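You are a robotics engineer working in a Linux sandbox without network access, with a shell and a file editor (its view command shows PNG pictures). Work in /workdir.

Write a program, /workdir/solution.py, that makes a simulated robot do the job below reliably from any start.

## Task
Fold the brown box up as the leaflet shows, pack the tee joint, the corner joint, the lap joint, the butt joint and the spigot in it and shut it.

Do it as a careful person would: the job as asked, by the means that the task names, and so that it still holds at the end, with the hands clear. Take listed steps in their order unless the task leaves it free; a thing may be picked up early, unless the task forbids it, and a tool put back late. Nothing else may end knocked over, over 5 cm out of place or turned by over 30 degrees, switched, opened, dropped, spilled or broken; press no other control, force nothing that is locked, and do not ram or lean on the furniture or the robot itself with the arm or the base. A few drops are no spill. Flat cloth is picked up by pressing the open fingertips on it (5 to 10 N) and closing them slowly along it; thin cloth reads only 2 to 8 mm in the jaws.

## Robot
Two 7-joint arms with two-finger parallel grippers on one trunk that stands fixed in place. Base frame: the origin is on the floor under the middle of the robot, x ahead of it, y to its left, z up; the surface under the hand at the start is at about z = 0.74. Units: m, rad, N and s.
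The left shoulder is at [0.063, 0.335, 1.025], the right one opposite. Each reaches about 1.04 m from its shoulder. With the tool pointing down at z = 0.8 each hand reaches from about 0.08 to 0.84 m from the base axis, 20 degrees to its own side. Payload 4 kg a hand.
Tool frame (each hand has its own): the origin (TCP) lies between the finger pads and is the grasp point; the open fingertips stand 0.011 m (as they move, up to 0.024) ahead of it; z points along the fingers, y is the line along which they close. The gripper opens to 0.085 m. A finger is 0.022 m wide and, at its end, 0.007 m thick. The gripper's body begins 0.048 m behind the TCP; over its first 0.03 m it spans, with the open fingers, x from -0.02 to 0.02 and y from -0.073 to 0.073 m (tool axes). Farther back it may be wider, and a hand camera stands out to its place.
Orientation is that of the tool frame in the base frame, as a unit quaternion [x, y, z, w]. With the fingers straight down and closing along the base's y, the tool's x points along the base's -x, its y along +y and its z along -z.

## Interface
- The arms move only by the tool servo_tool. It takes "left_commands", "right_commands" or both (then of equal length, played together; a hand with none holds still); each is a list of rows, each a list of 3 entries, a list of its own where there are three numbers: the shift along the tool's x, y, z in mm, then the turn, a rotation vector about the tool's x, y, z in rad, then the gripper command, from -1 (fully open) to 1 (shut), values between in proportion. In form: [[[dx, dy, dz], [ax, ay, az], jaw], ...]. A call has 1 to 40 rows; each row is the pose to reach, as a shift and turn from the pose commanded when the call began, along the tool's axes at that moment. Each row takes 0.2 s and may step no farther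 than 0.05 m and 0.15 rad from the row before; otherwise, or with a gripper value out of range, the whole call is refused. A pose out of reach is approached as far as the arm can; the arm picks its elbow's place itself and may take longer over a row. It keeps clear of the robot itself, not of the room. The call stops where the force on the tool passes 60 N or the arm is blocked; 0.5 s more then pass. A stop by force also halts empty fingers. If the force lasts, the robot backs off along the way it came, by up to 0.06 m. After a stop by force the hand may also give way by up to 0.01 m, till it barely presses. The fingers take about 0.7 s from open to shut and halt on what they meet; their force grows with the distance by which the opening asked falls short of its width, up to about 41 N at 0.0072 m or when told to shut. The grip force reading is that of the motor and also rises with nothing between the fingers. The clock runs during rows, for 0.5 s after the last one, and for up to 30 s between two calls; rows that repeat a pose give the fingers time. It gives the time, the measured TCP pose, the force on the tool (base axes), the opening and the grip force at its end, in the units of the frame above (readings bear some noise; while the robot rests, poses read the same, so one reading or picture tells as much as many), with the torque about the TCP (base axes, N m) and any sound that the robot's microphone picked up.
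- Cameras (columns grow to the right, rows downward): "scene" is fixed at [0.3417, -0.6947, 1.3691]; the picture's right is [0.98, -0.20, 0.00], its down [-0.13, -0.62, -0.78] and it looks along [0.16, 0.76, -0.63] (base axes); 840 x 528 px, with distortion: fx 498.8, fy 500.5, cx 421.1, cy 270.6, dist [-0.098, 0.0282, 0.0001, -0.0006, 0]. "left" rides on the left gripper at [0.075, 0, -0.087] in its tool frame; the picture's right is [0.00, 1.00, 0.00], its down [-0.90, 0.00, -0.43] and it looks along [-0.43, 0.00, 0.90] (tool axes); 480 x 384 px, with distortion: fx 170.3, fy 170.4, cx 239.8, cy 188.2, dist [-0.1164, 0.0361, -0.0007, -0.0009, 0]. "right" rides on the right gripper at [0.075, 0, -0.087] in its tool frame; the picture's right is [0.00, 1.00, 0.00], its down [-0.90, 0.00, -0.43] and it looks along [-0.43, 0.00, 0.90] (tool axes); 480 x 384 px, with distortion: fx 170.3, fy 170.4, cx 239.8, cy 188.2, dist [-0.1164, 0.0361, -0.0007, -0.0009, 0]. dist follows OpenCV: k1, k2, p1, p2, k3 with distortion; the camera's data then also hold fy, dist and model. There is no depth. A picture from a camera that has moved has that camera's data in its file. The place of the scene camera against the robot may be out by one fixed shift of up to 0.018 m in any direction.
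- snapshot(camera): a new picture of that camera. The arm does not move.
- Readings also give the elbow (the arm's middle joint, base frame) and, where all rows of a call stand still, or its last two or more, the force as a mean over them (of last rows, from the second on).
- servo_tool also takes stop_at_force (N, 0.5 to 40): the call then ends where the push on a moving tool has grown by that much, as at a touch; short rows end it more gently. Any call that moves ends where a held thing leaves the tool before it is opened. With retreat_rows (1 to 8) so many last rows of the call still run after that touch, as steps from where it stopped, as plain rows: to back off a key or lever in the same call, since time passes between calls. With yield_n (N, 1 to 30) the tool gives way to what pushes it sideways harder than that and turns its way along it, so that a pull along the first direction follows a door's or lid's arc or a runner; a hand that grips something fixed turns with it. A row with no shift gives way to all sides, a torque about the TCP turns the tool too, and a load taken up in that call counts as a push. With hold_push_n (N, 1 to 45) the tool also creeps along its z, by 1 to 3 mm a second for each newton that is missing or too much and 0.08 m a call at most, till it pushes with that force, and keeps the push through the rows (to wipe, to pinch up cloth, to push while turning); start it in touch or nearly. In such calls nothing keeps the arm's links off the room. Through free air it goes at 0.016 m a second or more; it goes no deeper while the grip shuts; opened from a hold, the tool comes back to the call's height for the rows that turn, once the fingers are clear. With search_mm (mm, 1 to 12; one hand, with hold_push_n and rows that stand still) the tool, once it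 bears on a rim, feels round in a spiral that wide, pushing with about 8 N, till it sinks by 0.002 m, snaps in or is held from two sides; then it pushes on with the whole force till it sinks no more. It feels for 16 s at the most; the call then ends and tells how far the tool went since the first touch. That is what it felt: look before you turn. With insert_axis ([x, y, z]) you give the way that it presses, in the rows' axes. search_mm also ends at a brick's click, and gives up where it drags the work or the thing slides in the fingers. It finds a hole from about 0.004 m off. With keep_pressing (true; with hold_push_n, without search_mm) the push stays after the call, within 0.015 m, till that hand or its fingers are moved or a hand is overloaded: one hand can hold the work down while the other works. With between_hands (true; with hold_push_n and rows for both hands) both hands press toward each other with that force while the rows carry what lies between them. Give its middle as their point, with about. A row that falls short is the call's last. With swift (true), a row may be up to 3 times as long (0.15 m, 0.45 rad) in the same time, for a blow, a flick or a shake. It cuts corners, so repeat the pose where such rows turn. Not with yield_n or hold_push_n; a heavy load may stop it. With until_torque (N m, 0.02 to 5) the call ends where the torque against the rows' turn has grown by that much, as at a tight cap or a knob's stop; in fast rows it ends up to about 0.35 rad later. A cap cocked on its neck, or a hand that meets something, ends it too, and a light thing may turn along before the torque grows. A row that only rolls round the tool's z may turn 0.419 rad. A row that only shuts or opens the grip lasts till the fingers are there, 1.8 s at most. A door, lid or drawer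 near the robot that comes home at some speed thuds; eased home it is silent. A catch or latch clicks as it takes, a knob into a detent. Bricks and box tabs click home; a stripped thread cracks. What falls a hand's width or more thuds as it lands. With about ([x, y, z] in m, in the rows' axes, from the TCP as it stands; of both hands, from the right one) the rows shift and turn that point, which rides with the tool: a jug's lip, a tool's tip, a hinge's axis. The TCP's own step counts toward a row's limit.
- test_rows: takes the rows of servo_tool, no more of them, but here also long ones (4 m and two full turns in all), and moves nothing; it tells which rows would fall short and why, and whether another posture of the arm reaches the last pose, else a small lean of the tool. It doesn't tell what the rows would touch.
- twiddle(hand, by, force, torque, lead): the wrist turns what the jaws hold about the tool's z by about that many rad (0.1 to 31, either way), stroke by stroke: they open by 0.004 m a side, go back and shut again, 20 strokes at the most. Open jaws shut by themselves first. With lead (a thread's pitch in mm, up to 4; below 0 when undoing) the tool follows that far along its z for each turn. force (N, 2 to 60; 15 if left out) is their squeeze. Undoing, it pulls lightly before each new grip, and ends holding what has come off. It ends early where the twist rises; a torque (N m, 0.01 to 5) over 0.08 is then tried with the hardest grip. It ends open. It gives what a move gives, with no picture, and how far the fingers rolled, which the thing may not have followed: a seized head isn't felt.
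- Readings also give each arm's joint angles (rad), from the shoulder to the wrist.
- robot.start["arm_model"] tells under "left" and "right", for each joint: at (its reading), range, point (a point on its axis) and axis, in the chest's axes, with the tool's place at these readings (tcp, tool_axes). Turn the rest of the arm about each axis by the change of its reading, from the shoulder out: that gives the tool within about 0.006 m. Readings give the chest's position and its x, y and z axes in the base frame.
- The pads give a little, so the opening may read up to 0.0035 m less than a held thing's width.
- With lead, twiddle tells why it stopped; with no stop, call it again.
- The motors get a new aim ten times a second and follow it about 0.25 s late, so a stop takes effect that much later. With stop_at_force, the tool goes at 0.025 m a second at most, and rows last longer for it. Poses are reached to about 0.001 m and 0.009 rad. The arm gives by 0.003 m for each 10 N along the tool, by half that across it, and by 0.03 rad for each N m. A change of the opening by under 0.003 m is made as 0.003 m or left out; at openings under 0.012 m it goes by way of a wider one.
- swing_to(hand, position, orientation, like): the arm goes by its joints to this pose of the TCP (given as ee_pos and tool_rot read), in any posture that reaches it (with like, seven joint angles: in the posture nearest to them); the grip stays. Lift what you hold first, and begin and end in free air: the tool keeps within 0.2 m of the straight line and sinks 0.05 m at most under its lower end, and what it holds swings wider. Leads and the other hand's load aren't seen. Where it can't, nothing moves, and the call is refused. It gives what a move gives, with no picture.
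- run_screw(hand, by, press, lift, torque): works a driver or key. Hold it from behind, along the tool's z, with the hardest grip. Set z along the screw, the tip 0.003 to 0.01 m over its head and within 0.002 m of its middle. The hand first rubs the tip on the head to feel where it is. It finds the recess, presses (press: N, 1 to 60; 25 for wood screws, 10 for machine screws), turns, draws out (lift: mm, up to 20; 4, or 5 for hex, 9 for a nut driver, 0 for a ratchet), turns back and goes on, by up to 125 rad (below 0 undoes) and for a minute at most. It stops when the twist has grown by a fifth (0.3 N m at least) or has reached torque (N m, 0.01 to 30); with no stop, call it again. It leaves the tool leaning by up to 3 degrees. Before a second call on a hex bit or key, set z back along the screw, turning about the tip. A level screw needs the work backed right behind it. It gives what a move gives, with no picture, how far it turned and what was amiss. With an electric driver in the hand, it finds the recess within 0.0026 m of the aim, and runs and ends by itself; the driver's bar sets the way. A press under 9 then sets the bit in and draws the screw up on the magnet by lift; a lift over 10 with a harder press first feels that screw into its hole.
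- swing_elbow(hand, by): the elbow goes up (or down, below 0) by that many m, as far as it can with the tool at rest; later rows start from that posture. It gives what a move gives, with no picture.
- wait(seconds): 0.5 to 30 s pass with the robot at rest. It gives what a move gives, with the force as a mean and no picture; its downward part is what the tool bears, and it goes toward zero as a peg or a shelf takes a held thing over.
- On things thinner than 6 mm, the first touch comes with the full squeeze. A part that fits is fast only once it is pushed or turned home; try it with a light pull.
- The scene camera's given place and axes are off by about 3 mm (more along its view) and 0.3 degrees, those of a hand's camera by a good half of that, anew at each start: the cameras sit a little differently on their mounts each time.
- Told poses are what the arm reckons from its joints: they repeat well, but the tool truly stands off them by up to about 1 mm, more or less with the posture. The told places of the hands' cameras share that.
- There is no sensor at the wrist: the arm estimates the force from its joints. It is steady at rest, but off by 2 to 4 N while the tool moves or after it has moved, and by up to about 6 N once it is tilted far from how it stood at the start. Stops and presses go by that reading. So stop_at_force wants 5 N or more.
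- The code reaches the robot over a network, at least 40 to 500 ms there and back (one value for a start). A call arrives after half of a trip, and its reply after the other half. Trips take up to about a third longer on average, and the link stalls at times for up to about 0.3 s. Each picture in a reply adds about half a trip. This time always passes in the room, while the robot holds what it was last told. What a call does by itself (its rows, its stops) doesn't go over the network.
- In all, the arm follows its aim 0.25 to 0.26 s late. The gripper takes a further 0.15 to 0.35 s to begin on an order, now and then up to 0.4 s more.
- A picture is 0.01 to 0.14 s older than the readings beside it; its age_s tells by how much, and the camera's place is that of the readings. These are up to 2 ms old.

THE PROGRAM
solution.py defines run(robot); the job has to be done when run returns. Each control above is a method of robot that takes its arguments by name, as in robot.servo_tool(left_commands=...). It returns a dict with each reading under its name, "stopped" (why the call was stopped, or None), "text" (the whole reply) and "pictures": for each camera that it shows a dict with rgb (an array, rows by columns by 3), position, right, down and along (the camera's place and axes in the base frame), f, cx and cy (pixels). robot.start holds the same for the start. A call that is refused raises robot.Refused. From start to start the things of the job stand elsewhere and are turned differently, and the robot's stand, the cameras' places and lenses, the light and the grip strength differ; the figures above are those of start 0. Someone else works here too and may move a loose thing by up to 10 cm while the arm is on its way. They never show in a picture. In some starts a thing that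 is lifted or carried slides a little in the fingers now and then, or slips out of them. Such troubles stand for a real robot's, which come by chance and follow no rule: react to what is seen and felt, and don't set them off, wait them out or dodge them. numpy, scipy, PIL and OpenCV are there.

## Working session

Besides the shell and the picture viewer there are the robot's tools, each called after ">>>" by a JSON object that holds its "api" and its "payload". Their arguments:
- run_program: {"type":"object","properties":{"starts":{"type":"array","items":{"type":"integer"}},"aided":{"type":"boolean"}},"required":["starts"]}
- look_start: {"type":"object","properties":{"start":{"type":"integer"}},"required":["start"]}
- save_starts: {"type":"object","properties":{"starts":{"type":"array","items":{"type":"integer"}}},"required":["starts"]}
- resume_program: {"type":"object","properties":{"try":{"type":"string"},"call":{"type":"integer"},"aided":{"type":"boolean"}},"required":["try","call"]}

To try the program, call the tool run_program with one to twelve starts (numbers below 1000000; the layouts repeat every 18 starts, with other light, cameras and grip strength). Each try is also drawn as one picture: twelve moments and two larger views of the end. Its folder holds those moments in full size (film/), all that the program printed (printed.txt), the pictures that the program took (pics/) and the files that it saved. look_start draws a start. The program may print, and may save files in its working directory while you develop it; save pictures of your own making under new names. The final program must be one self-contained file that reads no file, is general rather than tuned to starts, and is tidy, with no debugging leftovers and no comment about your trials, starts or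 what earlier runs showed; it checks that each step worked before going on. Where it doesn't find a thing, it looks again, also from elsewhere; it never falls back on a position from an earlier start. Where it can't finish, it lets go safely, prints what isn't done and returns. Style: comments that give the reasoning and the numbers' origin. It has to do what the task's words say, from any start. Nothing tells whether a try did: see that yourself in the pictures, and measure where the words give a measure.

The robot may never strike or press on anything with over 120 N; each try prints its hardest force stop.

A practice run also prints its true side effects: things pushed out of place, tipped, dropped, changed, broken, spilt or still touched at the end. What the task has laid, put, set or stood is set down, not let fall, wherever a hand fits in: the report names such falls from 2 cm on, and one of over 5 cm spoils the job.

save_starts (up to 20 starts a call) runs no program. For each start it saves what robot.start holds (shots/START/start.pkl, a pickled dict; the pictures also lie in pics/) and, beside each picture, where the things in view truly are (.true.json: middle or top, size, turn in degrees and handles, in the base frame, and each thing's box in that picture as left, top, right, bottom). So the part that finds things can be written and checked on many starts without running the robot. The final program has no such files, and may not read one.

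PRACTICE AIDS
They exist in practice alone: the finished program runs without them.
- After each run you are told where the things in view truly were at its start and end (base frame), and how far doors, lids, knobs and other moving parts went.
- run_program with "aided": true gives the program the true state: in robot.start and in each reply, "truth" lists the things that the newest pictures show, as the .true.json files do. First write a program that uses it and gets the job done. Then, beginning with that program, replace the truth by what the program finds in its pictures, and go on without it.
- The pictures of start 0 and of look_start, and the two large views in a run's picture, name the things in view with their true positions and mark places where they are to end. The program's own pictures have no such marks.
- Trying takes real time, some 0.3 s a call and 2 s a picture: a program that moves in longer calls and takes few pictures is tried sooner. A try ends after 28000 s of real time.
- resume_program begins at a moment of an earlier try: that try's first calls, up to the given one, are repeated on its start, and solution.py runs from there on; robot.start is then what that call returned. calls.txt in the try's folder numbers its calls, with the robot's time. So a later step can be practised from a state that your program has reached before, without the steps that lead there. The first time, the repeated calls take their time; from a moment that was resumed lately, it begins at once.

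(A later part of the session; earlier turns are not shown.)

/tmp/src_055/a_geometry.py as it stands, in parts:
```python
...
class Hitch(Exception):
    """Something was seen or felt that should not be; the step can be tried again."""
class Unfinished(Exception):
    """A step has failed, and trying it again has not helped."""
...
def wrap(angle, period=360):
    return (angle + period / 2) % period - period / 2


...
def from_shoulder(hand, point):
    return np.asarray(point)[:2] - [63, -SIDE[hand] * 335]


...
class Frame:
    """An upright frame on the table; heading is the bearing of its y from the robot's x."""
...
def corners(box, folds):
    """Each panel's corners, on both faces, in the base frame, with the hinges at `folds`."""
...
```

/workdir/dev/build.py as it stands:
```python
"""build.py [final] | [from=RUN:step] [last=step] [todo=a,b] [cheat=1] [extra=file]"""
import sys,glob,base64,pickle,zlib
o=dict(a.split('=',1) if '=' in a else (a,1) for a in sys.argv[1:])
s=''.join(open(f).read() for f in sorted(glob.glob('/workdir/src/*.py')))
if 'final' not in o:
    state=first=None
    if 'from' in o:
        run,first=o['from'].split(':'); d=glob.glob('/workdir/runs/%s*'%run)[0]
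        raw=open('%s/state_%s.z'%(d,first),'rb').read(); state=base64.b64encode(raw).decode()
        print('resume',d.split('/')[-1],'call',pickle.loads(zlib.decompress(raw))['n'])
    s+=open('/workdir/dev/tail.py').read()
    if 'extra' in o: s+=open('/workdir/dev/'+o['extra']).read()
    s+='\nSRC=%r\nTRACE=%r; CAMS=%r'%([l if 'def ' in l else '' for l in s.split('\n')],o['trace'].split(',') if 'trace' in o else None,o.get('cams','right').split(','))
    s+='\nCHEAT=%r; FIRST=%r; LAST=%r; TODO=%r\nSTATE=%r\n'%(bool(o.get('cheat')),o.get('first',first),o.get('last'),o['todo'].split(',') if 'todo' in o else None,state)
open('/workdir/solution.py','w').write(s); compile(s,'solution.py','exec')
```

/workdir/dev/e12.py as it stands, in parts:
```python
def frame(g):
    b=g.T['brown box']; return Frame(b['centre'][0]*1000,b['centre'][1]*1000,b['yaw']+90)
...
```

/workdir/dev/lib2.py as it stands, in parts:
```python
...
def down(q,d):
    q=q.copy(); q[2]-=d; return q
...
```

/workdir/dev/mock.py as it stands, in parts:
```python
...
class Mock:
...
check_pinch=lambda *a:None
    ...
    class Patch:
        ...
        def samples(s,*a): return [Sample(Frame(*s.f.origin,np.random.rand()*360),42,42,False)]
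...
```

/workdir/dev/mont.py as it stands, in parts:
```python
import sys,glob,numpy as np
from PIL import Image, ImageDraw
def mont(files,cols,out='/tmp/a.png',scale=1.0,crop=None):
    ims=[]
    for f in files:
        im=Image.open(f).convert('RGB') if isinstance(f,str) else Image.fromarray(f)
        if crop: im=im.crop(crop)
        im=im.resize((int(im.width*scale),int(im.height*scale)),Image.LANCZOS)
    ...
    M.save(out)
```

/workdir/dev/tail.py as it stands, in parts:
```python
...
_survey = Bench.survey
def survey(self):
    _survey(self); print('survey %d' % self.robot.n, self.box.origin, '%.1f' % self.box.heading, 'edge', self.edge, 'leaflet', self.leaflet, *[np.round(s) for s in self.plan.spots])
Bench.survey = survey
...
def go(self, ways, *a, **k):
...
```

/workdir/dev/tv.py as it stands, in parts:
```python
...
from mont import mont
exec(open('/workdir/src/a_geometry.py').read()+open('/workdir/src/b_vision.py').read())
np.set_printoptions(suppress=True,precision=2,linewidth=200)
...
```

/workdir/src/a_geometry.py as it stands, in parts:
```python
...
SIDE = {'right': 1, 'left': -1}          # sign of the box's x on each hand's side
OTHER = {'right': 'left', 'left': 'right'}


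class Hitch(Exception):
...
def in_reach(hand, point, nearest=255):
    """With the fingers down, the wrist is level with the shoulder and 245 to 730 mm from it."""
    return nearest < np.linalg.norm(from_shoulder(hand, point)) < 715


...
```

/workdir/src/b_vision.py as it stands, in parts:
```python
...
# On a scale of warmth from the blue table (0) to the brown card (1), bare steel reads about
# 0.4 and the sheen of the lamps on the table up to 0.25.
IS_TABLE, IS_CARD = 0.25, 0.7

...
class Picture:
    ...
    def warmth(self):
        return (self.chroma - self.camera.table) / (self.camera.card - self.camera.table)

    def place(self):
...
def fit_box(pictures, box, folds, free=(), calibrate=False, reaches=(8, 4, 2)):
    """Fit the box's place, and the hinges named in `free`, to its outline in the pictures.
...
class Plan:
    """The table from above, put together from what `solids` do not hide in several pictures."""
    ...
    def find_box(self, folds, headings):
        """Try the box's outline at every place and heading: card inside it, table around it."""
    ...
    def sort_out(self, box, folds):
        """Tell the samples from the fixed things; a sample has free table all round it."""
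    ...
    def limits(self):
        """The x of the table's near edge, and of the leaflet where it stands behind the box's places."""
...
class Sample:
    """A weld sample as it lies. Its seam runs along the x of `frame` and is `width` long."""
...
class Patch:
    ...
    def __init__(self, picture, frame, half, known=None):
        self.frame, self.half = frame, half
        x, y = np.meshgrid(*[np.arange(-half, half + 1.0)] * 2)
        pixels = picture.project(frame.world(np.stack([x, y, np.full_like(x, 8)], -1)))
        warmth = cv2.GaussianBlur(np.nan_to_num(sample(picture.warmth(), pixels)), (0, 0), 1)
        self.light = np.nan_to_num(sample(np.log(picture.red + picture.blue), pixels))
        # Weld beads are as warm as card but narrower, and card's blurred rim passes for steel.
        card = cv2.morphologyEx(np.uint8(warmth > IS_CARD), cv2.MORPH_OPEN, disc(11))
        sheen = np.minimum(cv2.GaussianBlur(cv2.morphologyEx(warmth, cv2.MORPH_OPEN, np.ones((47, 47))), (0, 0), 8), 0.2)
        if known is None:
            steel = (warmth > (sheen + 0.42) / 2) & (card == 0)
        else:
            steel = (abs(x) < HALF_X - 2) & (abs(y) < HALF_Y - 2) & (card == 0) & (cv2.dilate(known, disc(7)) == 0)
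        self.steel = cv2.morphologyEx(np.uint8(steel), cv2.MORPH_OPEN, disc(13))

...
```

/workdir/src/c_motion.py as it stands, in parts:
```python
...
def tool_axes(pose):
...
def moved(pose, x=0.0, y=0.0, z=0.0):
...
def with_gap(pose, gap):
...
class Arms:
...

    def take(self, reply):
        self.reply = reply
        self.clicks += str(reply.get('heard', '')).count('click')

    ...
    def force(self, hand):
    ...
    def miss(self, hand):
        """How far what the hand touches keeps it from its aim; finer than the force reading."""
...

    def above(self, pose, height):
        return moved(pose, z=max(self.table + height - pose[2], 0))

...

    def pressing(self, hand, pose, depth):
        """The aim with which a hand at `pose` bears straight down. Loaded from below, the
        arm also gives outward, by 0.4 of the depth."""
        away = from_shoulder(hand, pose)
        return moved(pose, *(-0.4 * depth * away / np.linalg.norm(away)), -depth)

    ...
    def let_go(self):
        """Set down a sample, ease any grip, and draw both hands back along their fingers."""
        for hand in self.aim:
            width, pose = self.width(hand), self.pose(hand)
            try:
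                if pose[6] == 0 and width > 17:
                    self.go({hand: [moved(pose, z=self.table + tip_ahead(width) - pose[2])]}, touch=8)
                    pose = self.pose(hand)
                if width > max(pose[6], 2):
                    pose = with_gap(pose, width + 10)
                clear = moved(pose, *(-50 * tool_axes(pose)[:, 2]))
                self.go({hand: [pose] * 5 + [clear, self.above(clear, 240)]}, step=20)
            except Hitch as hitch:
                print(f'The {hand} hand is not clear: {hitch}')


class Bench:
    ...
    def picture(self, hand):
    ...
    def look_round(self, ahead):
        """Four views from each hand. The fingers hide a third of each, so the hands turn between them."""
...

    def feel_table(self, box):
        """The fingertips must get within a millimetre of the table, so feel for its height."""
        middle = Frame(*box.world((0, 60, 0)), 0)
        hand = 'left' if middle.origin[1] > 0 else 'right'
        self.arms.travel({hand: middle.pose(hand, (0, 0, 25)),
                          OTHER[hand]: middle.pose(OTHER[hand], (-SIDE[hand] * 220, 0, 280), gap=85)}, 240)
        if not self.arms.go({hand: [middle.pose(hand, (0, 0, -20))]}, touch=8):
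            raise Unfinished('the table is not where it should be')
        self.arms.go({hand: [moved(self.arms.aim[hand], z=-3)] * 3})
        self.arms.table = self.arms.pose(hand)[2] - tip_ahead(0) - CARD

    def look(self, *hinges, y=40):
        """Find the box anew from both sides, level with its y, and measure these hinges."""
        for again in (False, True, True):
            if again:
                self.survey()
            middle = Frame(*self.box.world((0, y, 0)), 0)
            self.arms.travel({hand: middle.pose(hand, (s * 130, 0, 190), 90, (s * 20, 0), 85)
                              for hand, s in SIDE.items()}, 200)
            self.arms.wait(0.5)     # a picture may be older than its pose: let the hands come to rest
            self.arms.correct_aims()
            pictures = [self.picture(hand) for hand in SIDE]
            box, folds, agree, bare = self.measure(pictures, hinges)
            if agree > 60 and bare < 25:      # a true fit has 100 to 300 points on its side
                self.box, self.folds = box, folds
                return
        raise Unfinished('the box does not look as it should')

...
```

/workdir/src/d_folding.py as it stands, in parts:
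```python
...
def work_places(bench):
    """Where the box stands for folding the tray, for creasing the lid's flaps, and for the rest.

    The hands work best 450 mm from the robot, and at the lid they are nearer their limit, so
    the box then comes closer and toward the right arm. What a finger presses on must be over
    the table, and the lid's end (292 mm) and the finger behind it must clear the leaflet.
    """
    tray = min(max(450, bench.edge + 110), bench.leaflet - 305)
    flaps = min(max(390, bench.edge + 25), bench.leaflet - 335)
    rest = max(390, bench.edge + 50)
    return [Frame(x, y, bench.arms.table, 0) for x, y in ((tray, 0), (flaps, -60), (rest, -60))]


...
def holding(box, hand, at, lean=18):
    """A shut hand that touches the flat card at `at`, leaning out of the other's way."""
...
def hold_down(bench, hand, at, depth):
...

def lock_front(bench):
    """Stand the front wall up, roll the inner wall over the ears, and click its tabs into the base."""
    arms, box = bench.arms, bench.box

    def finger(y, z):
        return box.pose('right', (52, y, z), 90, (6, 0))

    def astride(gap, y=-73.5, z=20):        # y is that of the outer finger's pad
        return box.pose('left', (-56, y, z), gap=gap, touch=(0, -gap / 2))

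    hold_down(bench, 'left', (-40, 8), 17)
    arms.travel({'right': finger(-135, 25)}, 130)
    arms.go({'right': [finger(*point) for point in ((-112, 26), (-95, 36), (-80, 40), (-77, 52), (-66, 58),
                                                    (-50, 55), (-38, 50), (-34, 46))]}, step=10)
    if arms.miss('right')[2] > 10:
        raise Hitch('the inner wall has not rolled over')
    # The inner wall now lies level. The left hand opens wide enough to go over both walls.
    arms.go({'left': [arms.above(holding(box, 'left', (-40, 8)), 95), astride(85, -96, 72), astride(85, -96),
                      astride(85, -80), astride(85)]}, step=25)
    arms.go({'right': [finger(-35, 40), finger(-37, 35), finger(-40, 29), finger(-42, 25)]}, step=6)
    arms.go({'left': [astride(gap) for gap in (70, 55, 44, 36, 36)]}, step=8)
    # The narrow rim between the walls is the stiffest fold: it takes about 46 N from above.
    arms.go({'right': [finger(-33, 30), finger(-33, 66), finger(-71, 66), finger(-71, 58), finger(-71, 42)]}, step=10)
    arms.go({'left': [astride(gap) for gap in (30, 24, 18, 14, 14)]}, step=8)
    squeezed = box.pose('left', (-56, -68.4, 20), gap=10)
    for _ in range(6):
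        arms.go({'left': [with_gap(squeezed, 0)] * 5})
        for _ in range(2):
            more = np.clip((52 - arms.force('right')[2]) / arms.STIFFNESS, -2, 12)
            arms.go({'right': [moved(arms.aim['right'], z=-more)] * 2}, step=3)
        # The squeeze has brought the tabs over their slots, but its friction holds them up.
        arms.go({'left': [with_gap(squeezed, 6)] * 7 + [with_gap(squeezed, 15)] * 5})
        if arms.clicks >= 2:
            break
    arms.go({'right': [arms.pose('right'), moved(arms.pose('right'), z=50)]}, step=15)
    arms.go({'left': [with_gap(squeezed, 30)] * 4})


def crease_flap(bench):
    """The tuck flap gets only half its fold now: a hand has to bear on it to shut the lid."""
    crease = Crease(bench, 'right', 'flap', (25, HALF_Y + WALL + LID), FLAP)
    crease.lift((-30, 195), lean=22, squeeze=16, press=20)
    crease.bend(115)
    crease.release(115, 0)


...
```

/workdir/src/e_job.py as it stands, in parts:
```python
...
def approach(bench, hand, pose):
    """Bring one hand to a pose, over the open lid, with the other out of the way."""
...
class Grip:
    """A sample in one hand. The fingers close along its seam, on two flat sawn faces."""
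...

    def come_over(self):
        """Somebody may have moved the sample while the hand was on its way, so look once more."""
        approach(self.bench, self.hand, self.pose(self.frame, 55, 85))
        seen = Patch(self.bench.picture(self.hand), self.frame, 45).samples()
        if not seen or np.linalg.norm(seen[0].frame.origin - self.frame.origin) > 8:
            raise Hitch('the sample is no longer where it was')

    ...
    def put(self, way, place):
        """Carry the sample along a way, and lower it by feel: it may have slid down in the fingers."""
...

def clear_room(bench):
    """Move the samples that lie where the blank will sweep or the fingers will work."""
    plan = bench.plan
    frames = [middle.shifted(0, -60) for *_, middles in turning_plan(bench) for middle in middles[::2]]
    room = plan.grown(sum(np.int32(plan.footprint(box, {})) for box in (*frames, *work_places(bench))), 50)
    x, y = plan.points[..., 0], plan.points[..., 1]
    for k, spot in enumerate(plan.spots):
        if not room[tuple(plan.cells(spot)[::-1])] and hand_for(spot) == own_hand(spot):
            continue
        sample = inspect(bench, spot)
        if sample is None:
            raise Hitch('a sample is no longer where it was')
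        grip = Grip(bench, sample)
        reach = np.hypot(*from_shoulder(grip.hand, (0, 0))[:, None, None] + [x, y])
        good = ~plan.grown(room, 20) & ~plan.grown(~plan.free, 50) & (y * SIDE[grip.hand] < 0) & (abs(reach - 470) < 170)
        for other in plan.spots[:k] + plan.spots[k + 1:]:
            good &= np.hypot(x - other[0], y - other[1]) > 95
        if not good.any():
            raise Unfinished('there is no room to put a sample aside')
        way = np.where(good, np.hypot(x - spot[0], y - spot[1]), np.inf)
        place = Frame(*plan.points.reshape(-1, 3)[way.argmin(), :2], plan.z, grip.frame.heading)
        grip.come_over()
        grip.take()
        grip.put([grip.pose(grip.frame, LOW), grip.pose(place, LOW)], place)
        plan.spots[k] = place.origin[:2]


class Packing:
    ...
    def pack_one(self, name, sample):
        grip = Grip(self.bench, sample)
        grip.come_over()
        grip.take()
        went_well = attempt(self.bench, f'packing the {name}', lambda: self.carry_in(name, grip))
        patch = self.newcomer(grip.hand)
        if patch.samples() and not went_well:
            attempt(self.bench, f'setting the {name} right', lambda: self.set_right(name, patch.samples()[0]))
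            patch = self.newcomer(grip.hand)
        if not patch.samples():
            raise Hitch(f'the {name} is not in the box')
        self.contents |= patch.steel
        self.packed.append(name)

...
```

View /tmp/a.png

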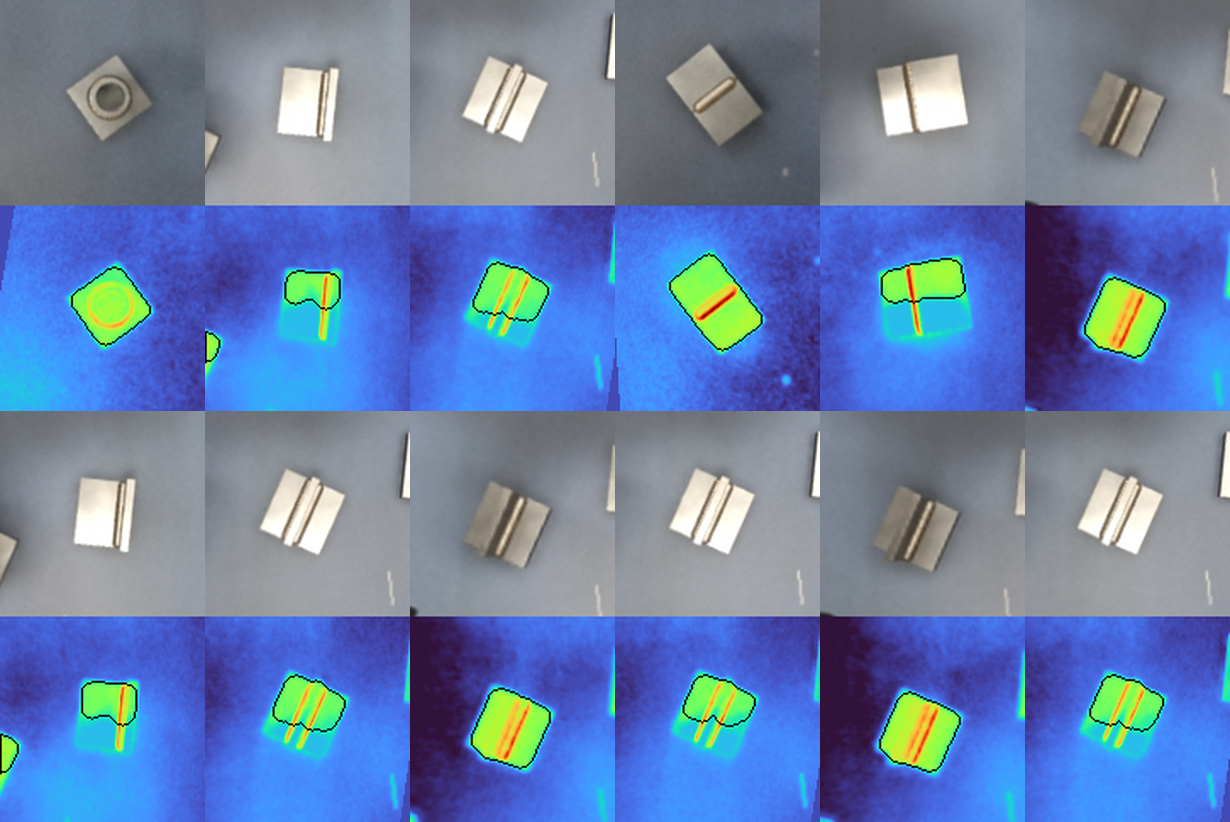

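```bash
cd /workdir; cat > dev/ed.py <<'E'
def sub(f, a, b, n=1):
    s=open(f).read(); assert s.count(a)>=1, (f,a); assert n==0 or s.count(a)==n,(f,a,s.count(a)); open(f,'w').write(s.replace(a,b))
def span(f, a, b, new):
    s=open(f).read(); i=s.index(a); j=s.index(b,i+1) if b else len(s); open(f,'w').write(s[:i]+new+s[j:])
G,V,M,F,J=['/workdir/src/'+x+'.py' for x in ('a_geometry','b_vision','c_motion','d_folding','e_job')]
T='/workdir/dev/tail.py'
E
python3 - <<'E'
exec(open('/workdir/dev/ed.py').read())
sub(V,'''# 0.4 and the sheen of the lamps on the table up to 0.25.
IS_TABLE, IS_CARD = 0.25, 0.7''','''# 0.42 and the sheen of the lamps on the table up to 0.25.
IS_TABLE, IS_STEEL, IS_CARD = 0.25, 0.42, 0.7''')
sub(V,'''        return (self.chroma - self.camera.table) / (self.camera.card - self.camera.table)
''','''        """A lamp's glint burns out the colour of steel; the matt table never gets that bright."""
        warmth = (self.chroma - self.camera.table) / (self.camera.card - self.camera.table)
        return np.where(self.red > 250, np.maximum(warmth, IS_STEEL), warmth)
''')
sub(V,'(sheen + 0.42)','(sheen + IS_STEEL)')
span(M,'    def above(self','    def pressing(','''    def above(self, hand, pose, height):
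        """The pose raised to a height, and drawn in if the wrist (310 behind the TCP) would be out of reach."""
        pose = moved(pose, z=max(self.table + height - pose[2], 0))
        wrist = pose[:3] - 310 * tool_axes(pose)[:, 2]
        away = from_shoulder(hand, wrist)
        most = math.sqrt(REACH ** 2 - (wrist[2] - 1025) ** 2)
        return moved(pose, *(away * min(most / np.linalg.norm(away) - 1, 0)))

    def travel(self, goals, height=110):
        """Straight up to a height that clears what lies between, over, and straight down."""
        self.go({hand: [self.above(hand, self.aim[hand], height), self.above(hand, goal, height), goal]
                 for hand, goal in goals.items()})

''')
sub(M,'self.above(clear, 240)','self.above(hand, clear, 240)')
sub(F,"arms.above(holding(","arms.above('left', holding(")
sub(G,"OTHER = {'right': 'left', 'left': 'right'}\n","OTHER = {'right': 'left', 'left': 'right'}\nREACH = 720         # from the shoulder to the wrist, a little short of the stretched arm\n")
sub(G,'''    """With the fingers down, the wrist is level with the shoulder and 245 to 730 mm from it."""
    return nearest < np.linalg.norm(from_shoulder(hand, point)) < 715''','''    """With the fingers down on the table, the wrist is about level with the shoulder."""
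    return nearest < np.linalg.norm(from_shoulder(hand, point)) < REACH - 5''')
span(M,'    def survey(self)','    def feel_table','''    def survey(self, search=False):
        """Find the samples and the free room on the table; with search, the box too."""
        first = self.box is None
        # Once its walls stand, the box looks much the same from both ends.
        headings = range(-44, 45, 4) if self.folds else range(-180, 180, 4)
        for ahead in (0, 50, -40):
            pictures = self.look_round(ahead)
            box = Plan(pictures, self.arms.table).find_box(self.folds, headings) if first or search else self.box
            if box:
                break
        else:
            raise Unfinished('the brown box is not to be seen')
        if first:
            self.feel_table(box)
            box = Frame(*box.origin[:2], self.arms.table, box.heading)
        self.box = fit_box(pictures, box, self.folds, calibrate=first)[0]
        self.plan = Plan(pictures, self.arms.table, corners(self.box, self.folds).values())
        self.plan.sort_out(self.box, self.folds)
        if first:
            self.edge, self.leaflet = self.plan.limits()

''')
sub(M,'''            if again:
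                self.survey()''','''            if again:
                self.survey(search=True)''')
sub(T,'''def survey(self):
    _survey(self);''','''def survey(self, **k):
    _survey(self, **k);''')
sub(F,'bench.edge + 110), bench.leaflet - 305','bench.edge + 132), bench.leaflet - 305')
span(J,'    def come_over(self)','    def take(','')
sub(J,'def clear_room(bench):','''def come_over(bench, sample):
    """The grip for a sample, once two looks agree: somebody may move it while the hand is on its way."""
    for _ in range(3):
        grip = Grip(bench, sample)
        approach(bench, grip.hand, grip.pose(grip.frame, 55, 85))
        seen = next(iter(Patch(bench.picture(grip.hand), grip.frame, 55).samples()), None)
        if seen is None:
            break
        if (np.linalg.norm(seen.frame.origin - sample.frame.origin) < 5 and abs(seen.width - sample.width) < 5
                and (sample.tube or abs(wrap(seen.frame.heading - sample.frame.heading, 180)) < 8)):
            return grip
        sample = Sample(seen.frame, seen.width, seen.length, sample.tube)
    raise Hitch('the sample is no longer where it was')


def clear_room(bench):''')
sub(J,'''        grip = Grip(bench, sample)
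        reach =''','''        grip = come_over(bench, sample)
        reach =''')
sub(J,'''        grip.come_over()
        grip.take()
        grip.put(''','''        grip.take()
        grip.put(''')
sub(J,'''        grip = Grip(self.bench, sample)
        grip.come_over()
''','''        grip = come_over(self.bench, sample)
''')
E
python3 dev/t9.py 056_start122 255 258 264 295 | cut -c1-200; python3 dev/build.py from=056_start117:latch last=latch trace=lock_front cams=right
```

```text
right -0.15878836810588837 0.5153491497039795
left -0.10286460816860199 0.4837503135204315
255 [(array([422., 313.]), 40, 33, 96, np.False_)]
258 [(array([452., 394.]), 42, 39, 114, np.False_)]
264 [(array([671., 331.]), 43, 49, 80, np.False_)]
295 [(array([448., 393.]), 42, 39, 116, np.False_)]
resume 056_start117 call 129
```

>>> {"api": "resume_program", "payload": {"try": "056_start117", "call": 129, "aided": true}}

```text
start 117: the program ran to its end; ended at 597 s after 253 calls; force stops 1, the hardest at 60 N; side effects: none; picture: runs/057_start117/film.png
truly, at the start (base frame, m): brown box middle [0.379, 0.058, 0.741], turned -81.0 degrees; tee joint middle [0.424, 0.241, 0.75], turned 169.0 degrees; brown box inside top [0.381, 0.058, 0.743], turned -81.0 degrees; corner joint middle [0.381, 0.438, 0.75], turned -117.0 degrees; lap joint middle [0.348, 0.322, 0.748], turned -30.0 degrees; butt joint middle [0.28, -0.177, 0.747], turned -64.0 degrees; spigot middle [0.539, -0.2, 0.75], turned -90.0 degrees; brown box right back ear middle [0.493, -0.051, 0.741], turned to 0.0 degrees (shut 90.0, open 0.0); brown box right side middle [0.398, -0.066, 0.741], turned to 0.0 degrees (shut 90.0, open 0.0); brown box left lid wing middle [0.549,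 0.201, 0.741], turned to 0.0 degrees (shut 90.0, open 0.0); brown box left back ear middle [0.454, 0.197, 0.741], turned to 0.0 degrees (shut 90.0, open 0.0); brown box right lid wing middle [0.584, -0.027, 0.741], turned to 0.0 degrees (shut 90.0, open 0.0); brown box back wall middle [0.474, 0.073, 0.741], turned to -0.0 degrees (shut 90.0, open 0.0); brown box right front ear middle [0.302, -0.081, 0.741], turned to -0.0 degrees (shut 90.0, open 0.0); brown box lid middle [0.563, 0.086, 0.741], turned to -0.0 degrees (shut 90.0, open 0.0); brown box left side middle [0.36, 0.182, 0.741], turned to 0.0 degrees (shut 90.0, open 0.0)
truly, at the end (base frame, m): brown box middle [0.493, 0.009, 0.741], turned -90.0 degrees; tee joint middle [0.437, 0.289, 0.75], turned 166.0 degrees; brown box inside top [0.495, 0.009, 0.743], turned -90.0 degrees; corner joint middle [0.381, 0.438, 0.75], turned -117.0 degrees; lap joint middle [0.348, 0.322, 0.748], turned -30.0 degrees; butt joint middle [0.359, -0.283, 0.747], turned -65.0 degrees; spigot middle [0.54, -0.264, 0.75], turned -90.0 degrees; brown box right side middle [0.494, -0.092, 0.766], turned to 90.9 degrees (shut 90.0, open 0.0); brown box left side middle [0.492, 0.112, 0.766], turned to 88.2 degrees (shut 90.0, open 0.0); brown box left back ear middle [0.562, 0.085, 0.766], turned to 87.7 degrees (shut 90.0, open 0.0); brown box right back ear middle [0.561, -0.064, 0.765], turned to 91.6 degrees (shut 90.0, open 0.0); brown box left front ear middle [0.424, 0.082, 0.766], turned to 88.3 degrees (shut 90.0, open 0.0); brown box right front ear middle [0.425, -0.063, 0.765], turned to 89.3 degrees (shut 90.0, open 0.0); brown box inner wall middle [0.37, 0.009, 0.78], turned to 77.1 degrees (shut 90.0, open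 0.0); brown box front wall middle [0.398, 0.009, 0.748], turned to 15.9 degrees (shut 90.0, open 0.0); brown box wall top middle [0.372, 0.009, 0.756], turned to 0.7 degrees (shut 90.0, open 0.0)
truly, parts that move: brown box right back ear turns from 90 (shut) to 0 (open) degrees: 0 at the start, -62.3 to 172 on the way, 91.6 at the end; brown box right side turns from 90 (shut) to 0 (open) degrees: 0 at the start, -0.1 to 155.7 on the way, 90.9 at the end; brown box left lid wing turns from 90 (shut) to 0 (open) degrees: 0 at the start, 0 to 0 on the way, 0 at the end; brown box left back ear turns from 90 (shut) to 0 (open) degrees: 0 at the start, -58.6 to 171.7 on the way, 87.7 at the end; brown box right lid wing turns from 90 (shut) to 0 (open) degrees: 0 at the start, 0 to 0 on the way, 0 at the end; brown box back wall turns from 90 (shut) to 0 (open) degrees: -0 at the start, -0.2 to 0.2 on the way, 0 at the end; brown box right front ear turns from 90 (shut) to 0 (open) degrees: -0 at the start, -62.3 to 172 on the way, 89.3 at the end; brown box lid turns from 90 (shut) to 0 (open) degrees: -0 at the start, -0 to -0 on the way, -0 at the end
  STOP 141 stopped in row 4 (left hand): the held thing left the tool; the commanded pose is now the measured one
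  REACH 176 left hand out of reach, approa row 1 (row 1: the arm can't take that pose from this posture; short by 0.0 m and 0.052 rad)
  STOP 220 stopped in row 7 (right hand): the force on the tool passed its limit at 60 N (the readings are from after the stop); the commanded pose is now the me
While locking the front wall: stopped in row 7 (right hand): the force on the tool passed its limit at 60 N (the readings are from after the stop); the commanded pose is now the measured one
Not done: locking the front wall has not worked
```

```bash
cd /workdir; cut -c1-170 runs/057*/log.txt | head -50
```

```text
== latch 129 real 0
 133 lock_front:12 r m[0 0 1] F[ 1 -2  2] w0.0 l m[ 5  6 16] F[ 2  0 28] w0.0 [449   0   0]  front=78 rim=8 inner=107
 135 lock_front:17 r m[-1  0  1] F[1 0 0] w0.0 l m[ 1 -6  1] F[ 1 -9  3] w85.6 [491  -4  -2] tilt front=17 rim=5 inner=93 rfe=79
 137 lock_front:19 r m[-3  6 14] F[ 2  3 22] w0.0 l m[ 0 -6 -2] F[ 2 -9 -1] w85.6 [491  -4  -3] tilt front=17 rim=6 inner=93 rfe=77
 139 lock_front:20 r m[-3  5 13] F[ 1  3 22] w0.0 l m[ 0 -4 -1] F[ 0 -4 -2] w37.2 [492  -5  -3] tilt front=17 rim=8 inner=93 rfe=77 ls=84 lfe=64
  STOP 141 stopped in row 4 (left hand): the held thing left the tool; the commanded pose is now the measured one
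 142 lock_front:22 r m[0 3 6] F[1 2 9] w0.0 l m[-1 -1 -2] F[ 0 -3 -1] w36.0 [492  -5  -3] tilt front=9 rim=5 inner=108 rfe=78 ls=82 lfe=67
 144 lock_front:23 r m[-1  1  7] F[ 2  0 10] w0.0 l m[0 0 0] F[ 1  0 -1] w20.0 [492  -3  -2] tilt front=5 rim=2 inner=109 rfe=78 lfe=50
 146 lock_front:26 r m[-1  1  7] F[ 2 -1 11] w0.0 l m[0 0 0] F[ 2  0 -2] w18.8 [491  -3  -2] tilt front=2 rim=2 inner=109 rfe=78 lfe=47
 148 lock_front:29 r m[-1  1 18] F[ 6 -4 36] w0.0 l m[0 0 0] F[ 2  0 -3] w18.0 [491  -2  -2] tilt inner=111 rfe=78 lfe=45
 150 lock_front:29 r m[-1  2 25] F[ 7 -5 49] w0.0 l m[1 0 0] F[ 3  0 -3] w18.0 [491  -2  -2] tilt inner=112 rfe=78 lfe=46
 152 lock_front:31 r m[-1  4 24] F[ 7 -3 47] w0.0 l m[2 1 0] F[ 5  0 -3] w18.8 [491  -2  -2]  inner=114 rfe=78 lfe=47
 154 lock_front:26 r m[-1  5 24] F[ 7 -2 46] w0.0 l m[2 1 0] F[ 4  1 -4] w18.8 [491  -2  -2]  inner=115 rfe=78 lfe=48
 156 lock_front:29 r m[-1  5 26] F[ 7 -3 50] w0.0 l m[2 2 0] F[ 4  1 -4] w18.8 [491  -2  -2]  inner=115 rfe=78 lfe=48
 158 lock_front:29 r m[-1  5 27] F[ 8 -3 53] w0.0 l m[2 2 0] F[ 5  2 -4] w18.8 [491  -2  -2]  inner=115 rfe=78 lfe=49
 160 lock_front:31 r m[-1  7 26] F[ 7  0 50] w0.0 l m[4 3 0] F[ 2  4 -4] w19.2 [491  -2  -2]  inner=118 rfe=78 lfe=51
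 162 lock_front:26 r m[-1  8 26] F[ 7  1 49] w0.0 l m[ 4  3 -1] F[ 4  5 -4] w19.2 [491  -2  -2]  inner=119 rfe=78 lfe=52
 164 lock_front:29 r m[-1  8 27] F[ 8  1 51] w0.0 l m[ 4  3 -1] F[ 4  5 -4] w19.6 [491  -2  -2]  inner=119 rfe=78 lfe=52
 166 lock_front:29 r m[-1  8 28] F[ 8  1 51] w0.0 l m[ 4  4 -1] F[ 4  5 -4] w19.6 [491  -2  -2]  inner=120 rfe=78 lfe=53
 168 lock_front:31 r m[-1  9 27] F[ 8  3 50] w0.0 l m[ 5  4 -1] F[ 5  5 -4] w20.0 [491  -1  -2]  inner=121 rfe=78 lfe=54
 170 lock_front:26 r m[-1  9 27] F[ 8  4 50] w0.0 l m[ 5  4 -1] F[ 5  5 -5] w20.0 [491  -1  -2]  inner=122 rfe=78 lfe=54
 172 lock_front:29 r m[-1  9 28] F[ 7  4 50] w0.0 l m[ 5  4 -1] F[ 5  6 -4] w20.0 [491  -1  -2]  inner=122 rfe=78 lfe=55
 174 lock_front:29 r m[-1 10 29] F[ 8  3 52] w0.0 l m[ 5  4 -1] F[ 5  6 -5] w20.4 [491  -1  -2]  inner=122 rfe=78 lfe=55
  REACH 176 left hand out of reach, approa row 1 (row 1: the arm can't take that pose from this posture; short by 0.0 m and 0.052 rad)
 176 lock_front:31 r m[-1 10 28] F[ 8  4 51] w0.0 l m[0 0 0] F[ 1  4 -3] w20.4 [491  -1  -2]  inner=123 rfe=78 lfe=56
 178 lock_front:26 r m[-3  9 28] F[ 6  2 51] w0.0 l m[ 4 -2 -1] F[19  6 -9] w20.8 [486   5   1] tilt inner=123 rfe=78 lfe=56
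 180 lock_front:29 r m[-3  9 28] F[ 6  2 52] w0.0 l m[ 4 -2 -1] F[19  6 -9] w20.8 [486   5   1] tilt inner=124 rfe=78 lfe=57
 182 lock_front:29 r m[-3  9 28] F[ 6  2 52] w0.0 l m[ 4 -2 -1] F[19  5 -8] w20.8 [486   5   1] tilt inner=124 rfe=78 lfe=57
 184 lock_front:31 r m[-3 10 27] F[ 7  4 50] w0.0 l m[ 5 -1 -1] F[ 3  4 -2] w21.2 [486   6   1]  inner=125 rfe=78 lfe=58
 186 lock_front:26 r m[-3 11 27] F[ 6  4 49] w0.0 l m[ 5 -1 -1] F[ 3  5 -2] w21.2 [486   6   1]  inner=126 rfe=78 lfe=58
 188 lock_front:29 r m[-3 11 28] F[ 6  4 51] w0.0 l m[ 5 -1 -1] F[ 5  4 -3] w21.2 [486   6   1]  inner=126 rfe=78 lfe=59
 190 lock_front:29 r m[-3 11 29] F[ 6  3 53] w0.0 l m[ 5 -1 -1] F[ 5  5 -3] w21.2 [486   6   1]  inner=126 rfe=78 lfe=59
 192 lock_front:31 r m[-3 11 28] F[ 6  5 51] w0.0 l m[ 5  0 -1] F[ 2  4 -2] w21.6 [486   6   1]  inner=127 rfe=78 lfe=60
 194 lock_front:34 r m[0 0 0] F[ 1  1 -2] w0.0 l m[ 5 -3  1] F[ 1 -2  5] w17.2 [487   6   2]  rim=2 inner=118 rfe=78 lfe=54
 196 lock_front:35 r m[0 0 0] F[ 1  1 -2] w0.0 l m[ 5 -5  2] F[ 0  1 -1] w30.4 [493   5   0]  front=10 inner=75 rfe=78 ls=85 lfe=53
  aim off left [-4.3  6.8  0.7  0.6 -0.6  0.   0. ]
look 201 t=365 [469.7   5.4] -0.1  n 181 52 | err [-23.3  -0.6] -0.1  front=11 inner=75 rs=88 rbe=92 rfe=78 ls=84 lbe=88 lfe=69
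survey 213 [488.3   5.3 739.8] -0.1 edge 240.0 leaflet 757.5 [349. 326.] [ 358. -286.] [382. 439.] [439. 289.] [ 541. -261.]
look 217 t=389 [494.1   5.5] -0.1  n 270 3 | err [ 1.1 -0.5] -0.1  front=11 inner=75 rs=88 rbe=92 rfe=78 ls=84 lbe=88 lfe=69
  STOP 220 stopped in row 7 (right hand): the force on the tool passed its limit at 60 N (the readings are from after the stop); the commanded pose is now the me
While locking the front wall: stopped in row 7 (right hand): the force on the tool passed its limit at 60 N (the readings are from after the stop); the commanded pose is 
  aim off left [-0.1 -0.6 -1.7 -0.1 -0.1  0.1  0. ]
look 226 t=408 [495.1   5.3] -0.1  n 277 3 | err [ 2.1 -0.7] -0.1  front=14 inner=75 rs=88 rbe=92 rfe=78 ls=84 lbe=88 lfe=69
survey 238 [490.3   5.2 739.8] -0.1 edge 240.0 leaflet 757.5 [349. 326.] [ 358. -286.] [383. 438.] [439. 289.] [ 541. -262.]
 242 lock_front:12 r m[ 0  0 -1] F[ 0 -1 -2] w0.0 l m[ 3  6 16] F[ 2  0 26] w0.0 [493   6   0]  front=21 inner=76
 244 lock_front:17 r m[ 0  1 -1] F[ 0  0 -1] w0.0 l m[0 0 0] F[ 1 -1  0] w85.2 [493   6   0]  front=14 inner=76
 246 lock_front:19 r m[ 0  1 -2] F[ 1  1 -1] w0.0 l m[0 0 0] F[ 1 -1  0] w85.2 [493   6   0]  front=14 inner=76
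 248 lock_front:20 r m[ 0  1 -1] F[ 1  1 -2] w0.0 l m[0 0 0] F[0 0 1] w36.4 [493   6   0]  front=14 inner=76
 250 lock_front:22 r m[-1  1  4] F[ 2 -1 10] w0.0 l m[0 0 0] F[0 0 1] w36.4 [493   6   0]  front=14 inner=76
 252 lock_front:23 r m[-1  1  4] F[ 2 -1 10] w0.0 l m[0 0 0] F[ 1  1 -1] w14.4 [493   6   0]  front=14 inner=76
```

```bash
cd /workdir; python3 - <<'E'
exec(open('/workdir/dev/ed.py').read())
span(F,'def lock_front','def crease_flap','''def lock_front(bench):
    """Stand the front wall up, roll the inner wall over the ears, and click its tabs into the base."""
    arms, box = bench.arms, bench.box

    def rolling(y, z, lean=20):     # y and z are those of the far finger's pad
        return box.pose('right', (56, y, z), 90, (0, -lean), 40, (0, 20))

    def astride(gap, z=20, lean=0):     # the near finger's pad backs the upright wall
        return box.pose('right', (56, -73.5, z), 90, (0, -lean), gap, (0, -gap / 2))

    def squeezing(gap):
        return with_gap(astride(10), gap)

    def over_rim(z):
        return box.pose('left', (-52, -71, z), 90, (-6, 0))

    hold_down(bench, 'left', (-40, 8), 17)
    arms.travel({'right': rolling(-165, 5, 0)}, 130)
    arms.go({'right': [rolling(-122, 5, 0), rolling(-115, 12, 6), rolling(-108, 22, 15), rolling(-95, 34)]
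             + [rolling(*point) for point in ((-80, 40), (-77, 52), (-66, 58), (-50, 55), (-38, 50))]
             + [astride(40, 31, 20)]}, step=10)
    if arms.miss('right')[2] > 10:
        raise Hitch('the inner wall has not rolled over')
    arms.go({'right': [astride(36, 30, 15), astride(32, 28, 10), astride(29, 24, 5), astride(27)]}, step=4)
    # The narrow rim between the walls is the stiffest fold: it takes about 46 N from above.
    arms.go({'left': [arms.above('left', holding(box, 'left', (-40, 8)), 95), over_rim(75), over_rim(58)]}, step=25)
    arms.go({'left': [over_rim(42)]}, step=8)
    arms.go({'right': [astride(gap) for gap in (22, 18, 14, 14)]}, step=8)
    for _ in range(6):
        arms.go({'right': [squeezing(0)] * 5})
        check_pinch(arms, 'right', 6, 15)
        for _ in range(2):
            more = np.clip((52 - arms.force('left')[2]) / arms.STIFFNESS, -2, 12)
            arms.go({'left': [moved(arms.aim['left'], z=-more)] * 2}, step=3)
        # The squeeze has brought the tabs over their slots, but its friction holds them up.
        arms.go({'right': [squeezing(6)] * 7 + [squeezing(15)] * 5})
        if arms.clicks >= 2:
            break
    arms.go({'left': [arms.pose('left'), moved(arms.pose('left'), z=50)]}, step=15)
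    arms.go({'right': [squeezing(30)] * 4})


''')
E
python3 dev/mock.py | cut -c1-200 | head -4; python3 dev/build.py from=056_start117:latch last=latch trace=lock_front cams=right
```

```text
While making room: the sample is no longer where it was
While making room: the sample is no longer where it was
While making room: the sample is no longer where it was
While making room: the sample is no longer where it was
resume 056_start117 call 129Traceback (most recent call last):
  File "<string>", line 1291, in place_blank
  File "<string>", line 1274, in make_room
Unfinished: the samples could not be moved aside
Traceback (most recent call last):
  File "<string>", line 1291, in place_blank
  File "<string>", line 1274, in make_room
Unfinished: the samples could not be moved aside
Traceback (most recent call last):
  File "<string>", line 1291, in place_blank
  File "<string>", line 1274, in make_room
Unfinished: the samples could not be moved aside
Traceback (most recent call last):
  File "/workdir/dev/mock.py", line 59, in <module>
    for step in STEPS: step(bench)
                       ~~~~^^^^^^^
  File "<string>", line 1358, in pack_all
Unfinished: packing the lap joint, the butt joint, the spigot
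Traceback (most recent call last):
  File "<string>", line 1291, in place_blank
  File "<string>", line 1274, in make_room
Unfinished: the samples could not be moved aside
Traceback (most recent call last):
  File "<string>", line 1291, in place_blank
  File "<string>", line 1274, in make_room
Unfinished: the samples could not be moved aside
Traceback (most recent call last):
  File "<string>", line 1291, in place_blank
  File "<string>", line 1274, in make_room
Unfinished: the samples could not be moved aside
Traceback (most recent call last):
  File "/workdir/dev/mock.py", line 59, in <module>
    for step in STEPS: step(bench)
                       ~~~~^^^^^^^
  File "<string>", line 1358, in pack_all
Unfinished: packing the tee joint, the corner joint, the lap joint, the butt joint, the spigot
Traceback (most recent call last):
  File "/workdir/dev/mock.py", line 59, in <module>
    for step in STEPS: step(bench)
                       ~~~~^^^^^^^
  File "<string>", line 1358, in pack_all
Unfinished: packing the corner joint, the lap joint, the butt joint, the spigot
Traceback (most recent call last):
  File "<string>", line 1291, in place_blank
  File "<string>", line 1274, in make_room
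Unfinished: the samples could not be moved aside
Traceback (most recent call last):
  File "/workdir/dev/mock.py", line 59, in <module>
    for step in STEPS: step(bench)
                       ~~~~^^^^^^^
  File "<string>", line 1358, in pack_all
Unfinished: packing the lap joint, the butt joint, the spigot
Traceback (most recent call last):
  File "/workdir/dev/mock.py", line 59, in <module>
    for step in STEPS: step(bench)
                       ~~~~^^^^^^^
  File "<string>", line 1358, in pack_all
Unfinished: packing the lap joint, the butt joint, the spigot
Traceback (most recent call last):
  File "<string>", line 1291, in place_blank
  File "<string>", line 1274, in make_room
Unfinished: the samples could not be moved aside
Traceback (most recent call last):
  File "<string>", line 1291, in place_blank
  File "<string>", line 1274, in make_room
Unfinished: the samples could not be moved aside
Traceback (most recent call last):
  File "<string>", line 1291, in place_blank
  File "<string>", line 1274, in make_room
Unfinished: the samples could not be moved aside
Traceback (most recent call last):
  File "<string>", line 1291, in place_blank
  File "<string>", line 1274, in make_room
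Unfinished: the samples could not be moved aside
Traceback (most recent call last):
  File "<string>", line 1291, in place_blank
  File "<string>", line 1274, in make_room
Unfinished: the samples could not be moved aside
Traceback (most recent call last):
  File "/workdir/dev/mock.py", line 59, in <module>
    for step in STEPS: step(bench)
                       ~~~~^^^^^^^
  File "<string>", line 1358, in pack_all
Unfinished: packing the corner joint, the lap joint, the butt joint, the spigot
```

>>> {"api": "resume_program", "payload": {"try": "056_start117", "call": 129, "aided": true}}

```text
start 117: the program ran to its end; ended at 405 s after 68 calls; force stops 0; side effects: none; picture: runs/058_start117/film.png
truly, at the start (base frame, m): brown box middle [0.379, 0.058, 0.741], turned -81.0 degrees; tee joint middle [0.424, 0.241, 0.75], turned 169.0 degrees; brown box inside top [0.381, 0.058, 0.743], turned -81.0 degrees; corner joint middle [0.381, 0.438, 0.75], turned -117.0 degrees; lap joint middle [0.348, 0.322, 0.748], turned -30.0 degrees; butt joint middle [0.28, -0.177, 0.747], turned -64.0 degrees; spigot middle [0.539, -0.2, 0.75], turned -90.0 degrees; brown box right back ear middle [0.493, -0.051, 0.741], turned to 0.0 degrees (shut 90.0, open 0.0); brown box right side middle [0.398, -0.066, 0.741], turned to 0.0 degrees (shut 90.0, open 0.0); brown box left lid wing middle [0.549, 0.201, 0.741], turned to 0.0 degrees (shut 90.0, open 0.0); brown box left back ear middle [0.454, 0.197, 0.741], turned to 0.0 degrees (shut 90.0, open 0.0); brown box right lid wing middle [0.584, -0.027, 0.741], turned to 0.0 degrees (shut 90.0, open 0.0); brown box back wall middle [0.474, 0.073, 0.741], turned to -0.0 degrees (shut 90.0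, open 0.0); brown box right front ear middle [0.302, -0.081, 0.741], turned to -0.0 degrees (shut 90.0, open 0.0); brown box lid middle [0.563, 0.086, 0.741], turned to -0.0 degrees (shut 90.0, open 0.0); brown box left side middle [0.36, 0.182, 0.741], turned to 0.0 degrees (shut 90.0, open 0.0)
truly, at the end (base frame, m): brown box middle [0.455, 0.001, 0.741], turned -88.0 degrees; tee joint middle [0.437, 0.289, 0.75], turned 166.0 degrees; brown box inside top [0.456, 0.001, 0.743], turned -88.0 degrees; corner joint middle [0.381, 0.438, 0.75], turned -117.0 degrees; lap joint middle [0.348, 0.322, 0.748], turned -30.0 degrees; butt joint middle [0.359, -0.283, 0.747], turned -65.0 degrees; spigot middle [0.54, -0.264, 0.75], turned -90.0 degrees; brown box right side middle [0.459, -0.1, 0.766], turned to 91.9 degrees (shut 90.0, open 0.0); brown box left side middle [0.451, 0.102, 0.766], turned to 91.9 degrees (shut 90.0, open 0.0); brown box left back ear middle [0.521, 0.077, 0.765], turned to 88.2 degrees (shut 90.0, open 0.0); brown box right front ear middle [0.389, -0.073, 0.765], turned to 89.2 degrees (shut 90.0, open 0.0); brown box right back ear middle [0.525, -0.07, 0.765], turned to 92.0 degrees (shut 90.0, open 0.0); brown box left front ear middle [0.383, 0.07, 0.765], turned to 88.5 degrees (shut 90.0, open 0.0); brown box inner wall middle [0.354, -0.003, 0.805], turned to 56.4 degrees (shut 90.0, open 0.0); brown box wall top middle [0.349, -0.003, 0.78], turned to 1.5 degrees (shut 90.0, open 0.0); brown box front wall middle [0.367, -0.002, 0.76], turned to 48.7 degrees (shut 90.0, open 0.0)
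truly, parts that move: brown box right back ear turns from 90 (shut) to 0 (open) degrees: 0 at the start, 0 to 92.1 on the way, 92 at the end; brown box right side turns from 90 (shut) to 0 (open) degrees: 0 at the start, 0 to 91.9 on the way, 91.9 at the end; brown box left lid wing turns from 90 (shut) to 0 (open) degrees: 0 at the start, 0 to 0 on the way, 0 at the end; brown box left back ear turns from 90 (shut) to 0 (open) degrees: 0 at the start, 0 to 88.2 on the way, 88.2 at the end; brown box right lid wing turns from 90 (shut) to 0 (open) degrees: 0 at the start, 0 to 0 on the way, 0 at the end; brown box back wall turns from 90 (shut) to 0 (open) degrees: -0 at the start, -0 to 0.2 on the way, 0.1 at the end; brown box right front ear turns from 90 (shut) to 0 (open) degrees: -0 at the start, -0 to 89.6 on the way, 89.2 at the end; brown box lid turns from 90 (shut) to 0 (open) degrees: -0 at the start, -0 to -0 on the way, -0 at the end
While locking the front wall: the inner wall has not rolled over
While locking the front wall: the inner wall has not rolled over
Not done: the box does not look as it should
```

```bash
cd /workdir; cut -c1-170 runs/058*/log.txt | head -32
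```

```text
== latch 129 real 0
 133 lock_front:18 r m[  0 -13  13] F[  7 -35  26] w46.0 l m[ 4  8 16] F[ 5  7 24] w0.0 [452   1   1]  front=87 inner=34
While locking the front wall: the inner wall has not rolled over
look 140 t=308 [453.3   0.2] 1.2  n 326 16 | err [ 1.3 -0.8] 0.2  front=45 inner=56 rs=92 rbe=92 rfe=89 ls=92 lbe=88 lfe=88
survey 152 [457.2   0.3 739.8] 1.2 edge 240.0 leaflet 757.5 [349. 326.] [ 357. -286.] [382. 439.] [439. 290.] [ 541. -262.]
 156 lock_front:18 r m[ -1 -14  12] F[  6 -34  25] w46.8 l m[ 4  8 16] F[ 3  6 24] w0.0 [455   1   2]  front=90 inner=32
While locking the front wall: the inner wall has not rolled over
look 163 t=351 [455.9   0.6] 2.2  n 324 28 | err [ 0.9 -0.4] 0.2  front=49 inner=56 rs=92 rbe=92 rfe=89 ls=92 lbe=88 lfe=88
survey 175 [455.9   0.3 739.8] 2.1 edge 240.0 leaflet 757.5 [349. 326.] [ 358. -286.] [382. 438.] [439. 289.] [ 541. -262.]
look 179 t=376 [455.9   0.5] 2.2  n 327 28 | err [ 0.9 -0.5] 0.2  front=49 inner=56 rs=92 rbe=92 rfe=89 ls=92 lbe=88 lfe=88
survey 191 [455.9   0.2 739.8] 2.2 edge 240.0 leaflet 757.5 [349. 326.] [ 358. -286.] [382. 438.] [439. 289.] [ 541. -261.]
look 195 t=400 [456.    0.4] 2.2  n 321 28 | err [ 1.  -0.6] 0.2  front=49 inner=56 rs=92 rbe=92 rfe=89 ls=92 lbe=88 lfe=88
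Not done: the box does not look as it should 
real 121
```

```bash
cd /workdir; ls runs/058_start117/pics/*.png runs/058_start117/film | tr '\n' ' ' | sed 's#runs/058_start117/pics/##g'; python3 -c "
import sys,glob; sys.path.insert(0,'dev')
from mont import mont
F=sorted(glob.glob('runs/058_start117/pics/*.png'))
mont(F[:2]+sorted(glob.glob('runs/057_start117/pics/*.png'))[:2],2,scale=1.3)"
```

```text
162_left.png 167_right.png 173_right.png 174_left.png 177_right.png 178_left.png 180_right.png 181_left.png 183_right.png 184_left.png 186_right.png 187_left.png 193_right.png 198_right.png 199_left.png 202_right.png 203_left.png 205_right.png 206_left.png 208_right.png 209_left.png 211_right.png 212_left.png 215_right.png 216_left.png 219_right.png 220_left.png 222_right.png 223_left.png 225_right.png 226_left.png 228_right.png 229_left.png 232_right.png 233_left.png  runs/058_start117/film: 00_285s.png 01_300s.png 02_300s.png 03_316s.png 04_335s.png 05_335s.png 06_360s.png 07_360s.png 08_384s.png 09_405s.png 10_405s.png 11_405s.png 
```

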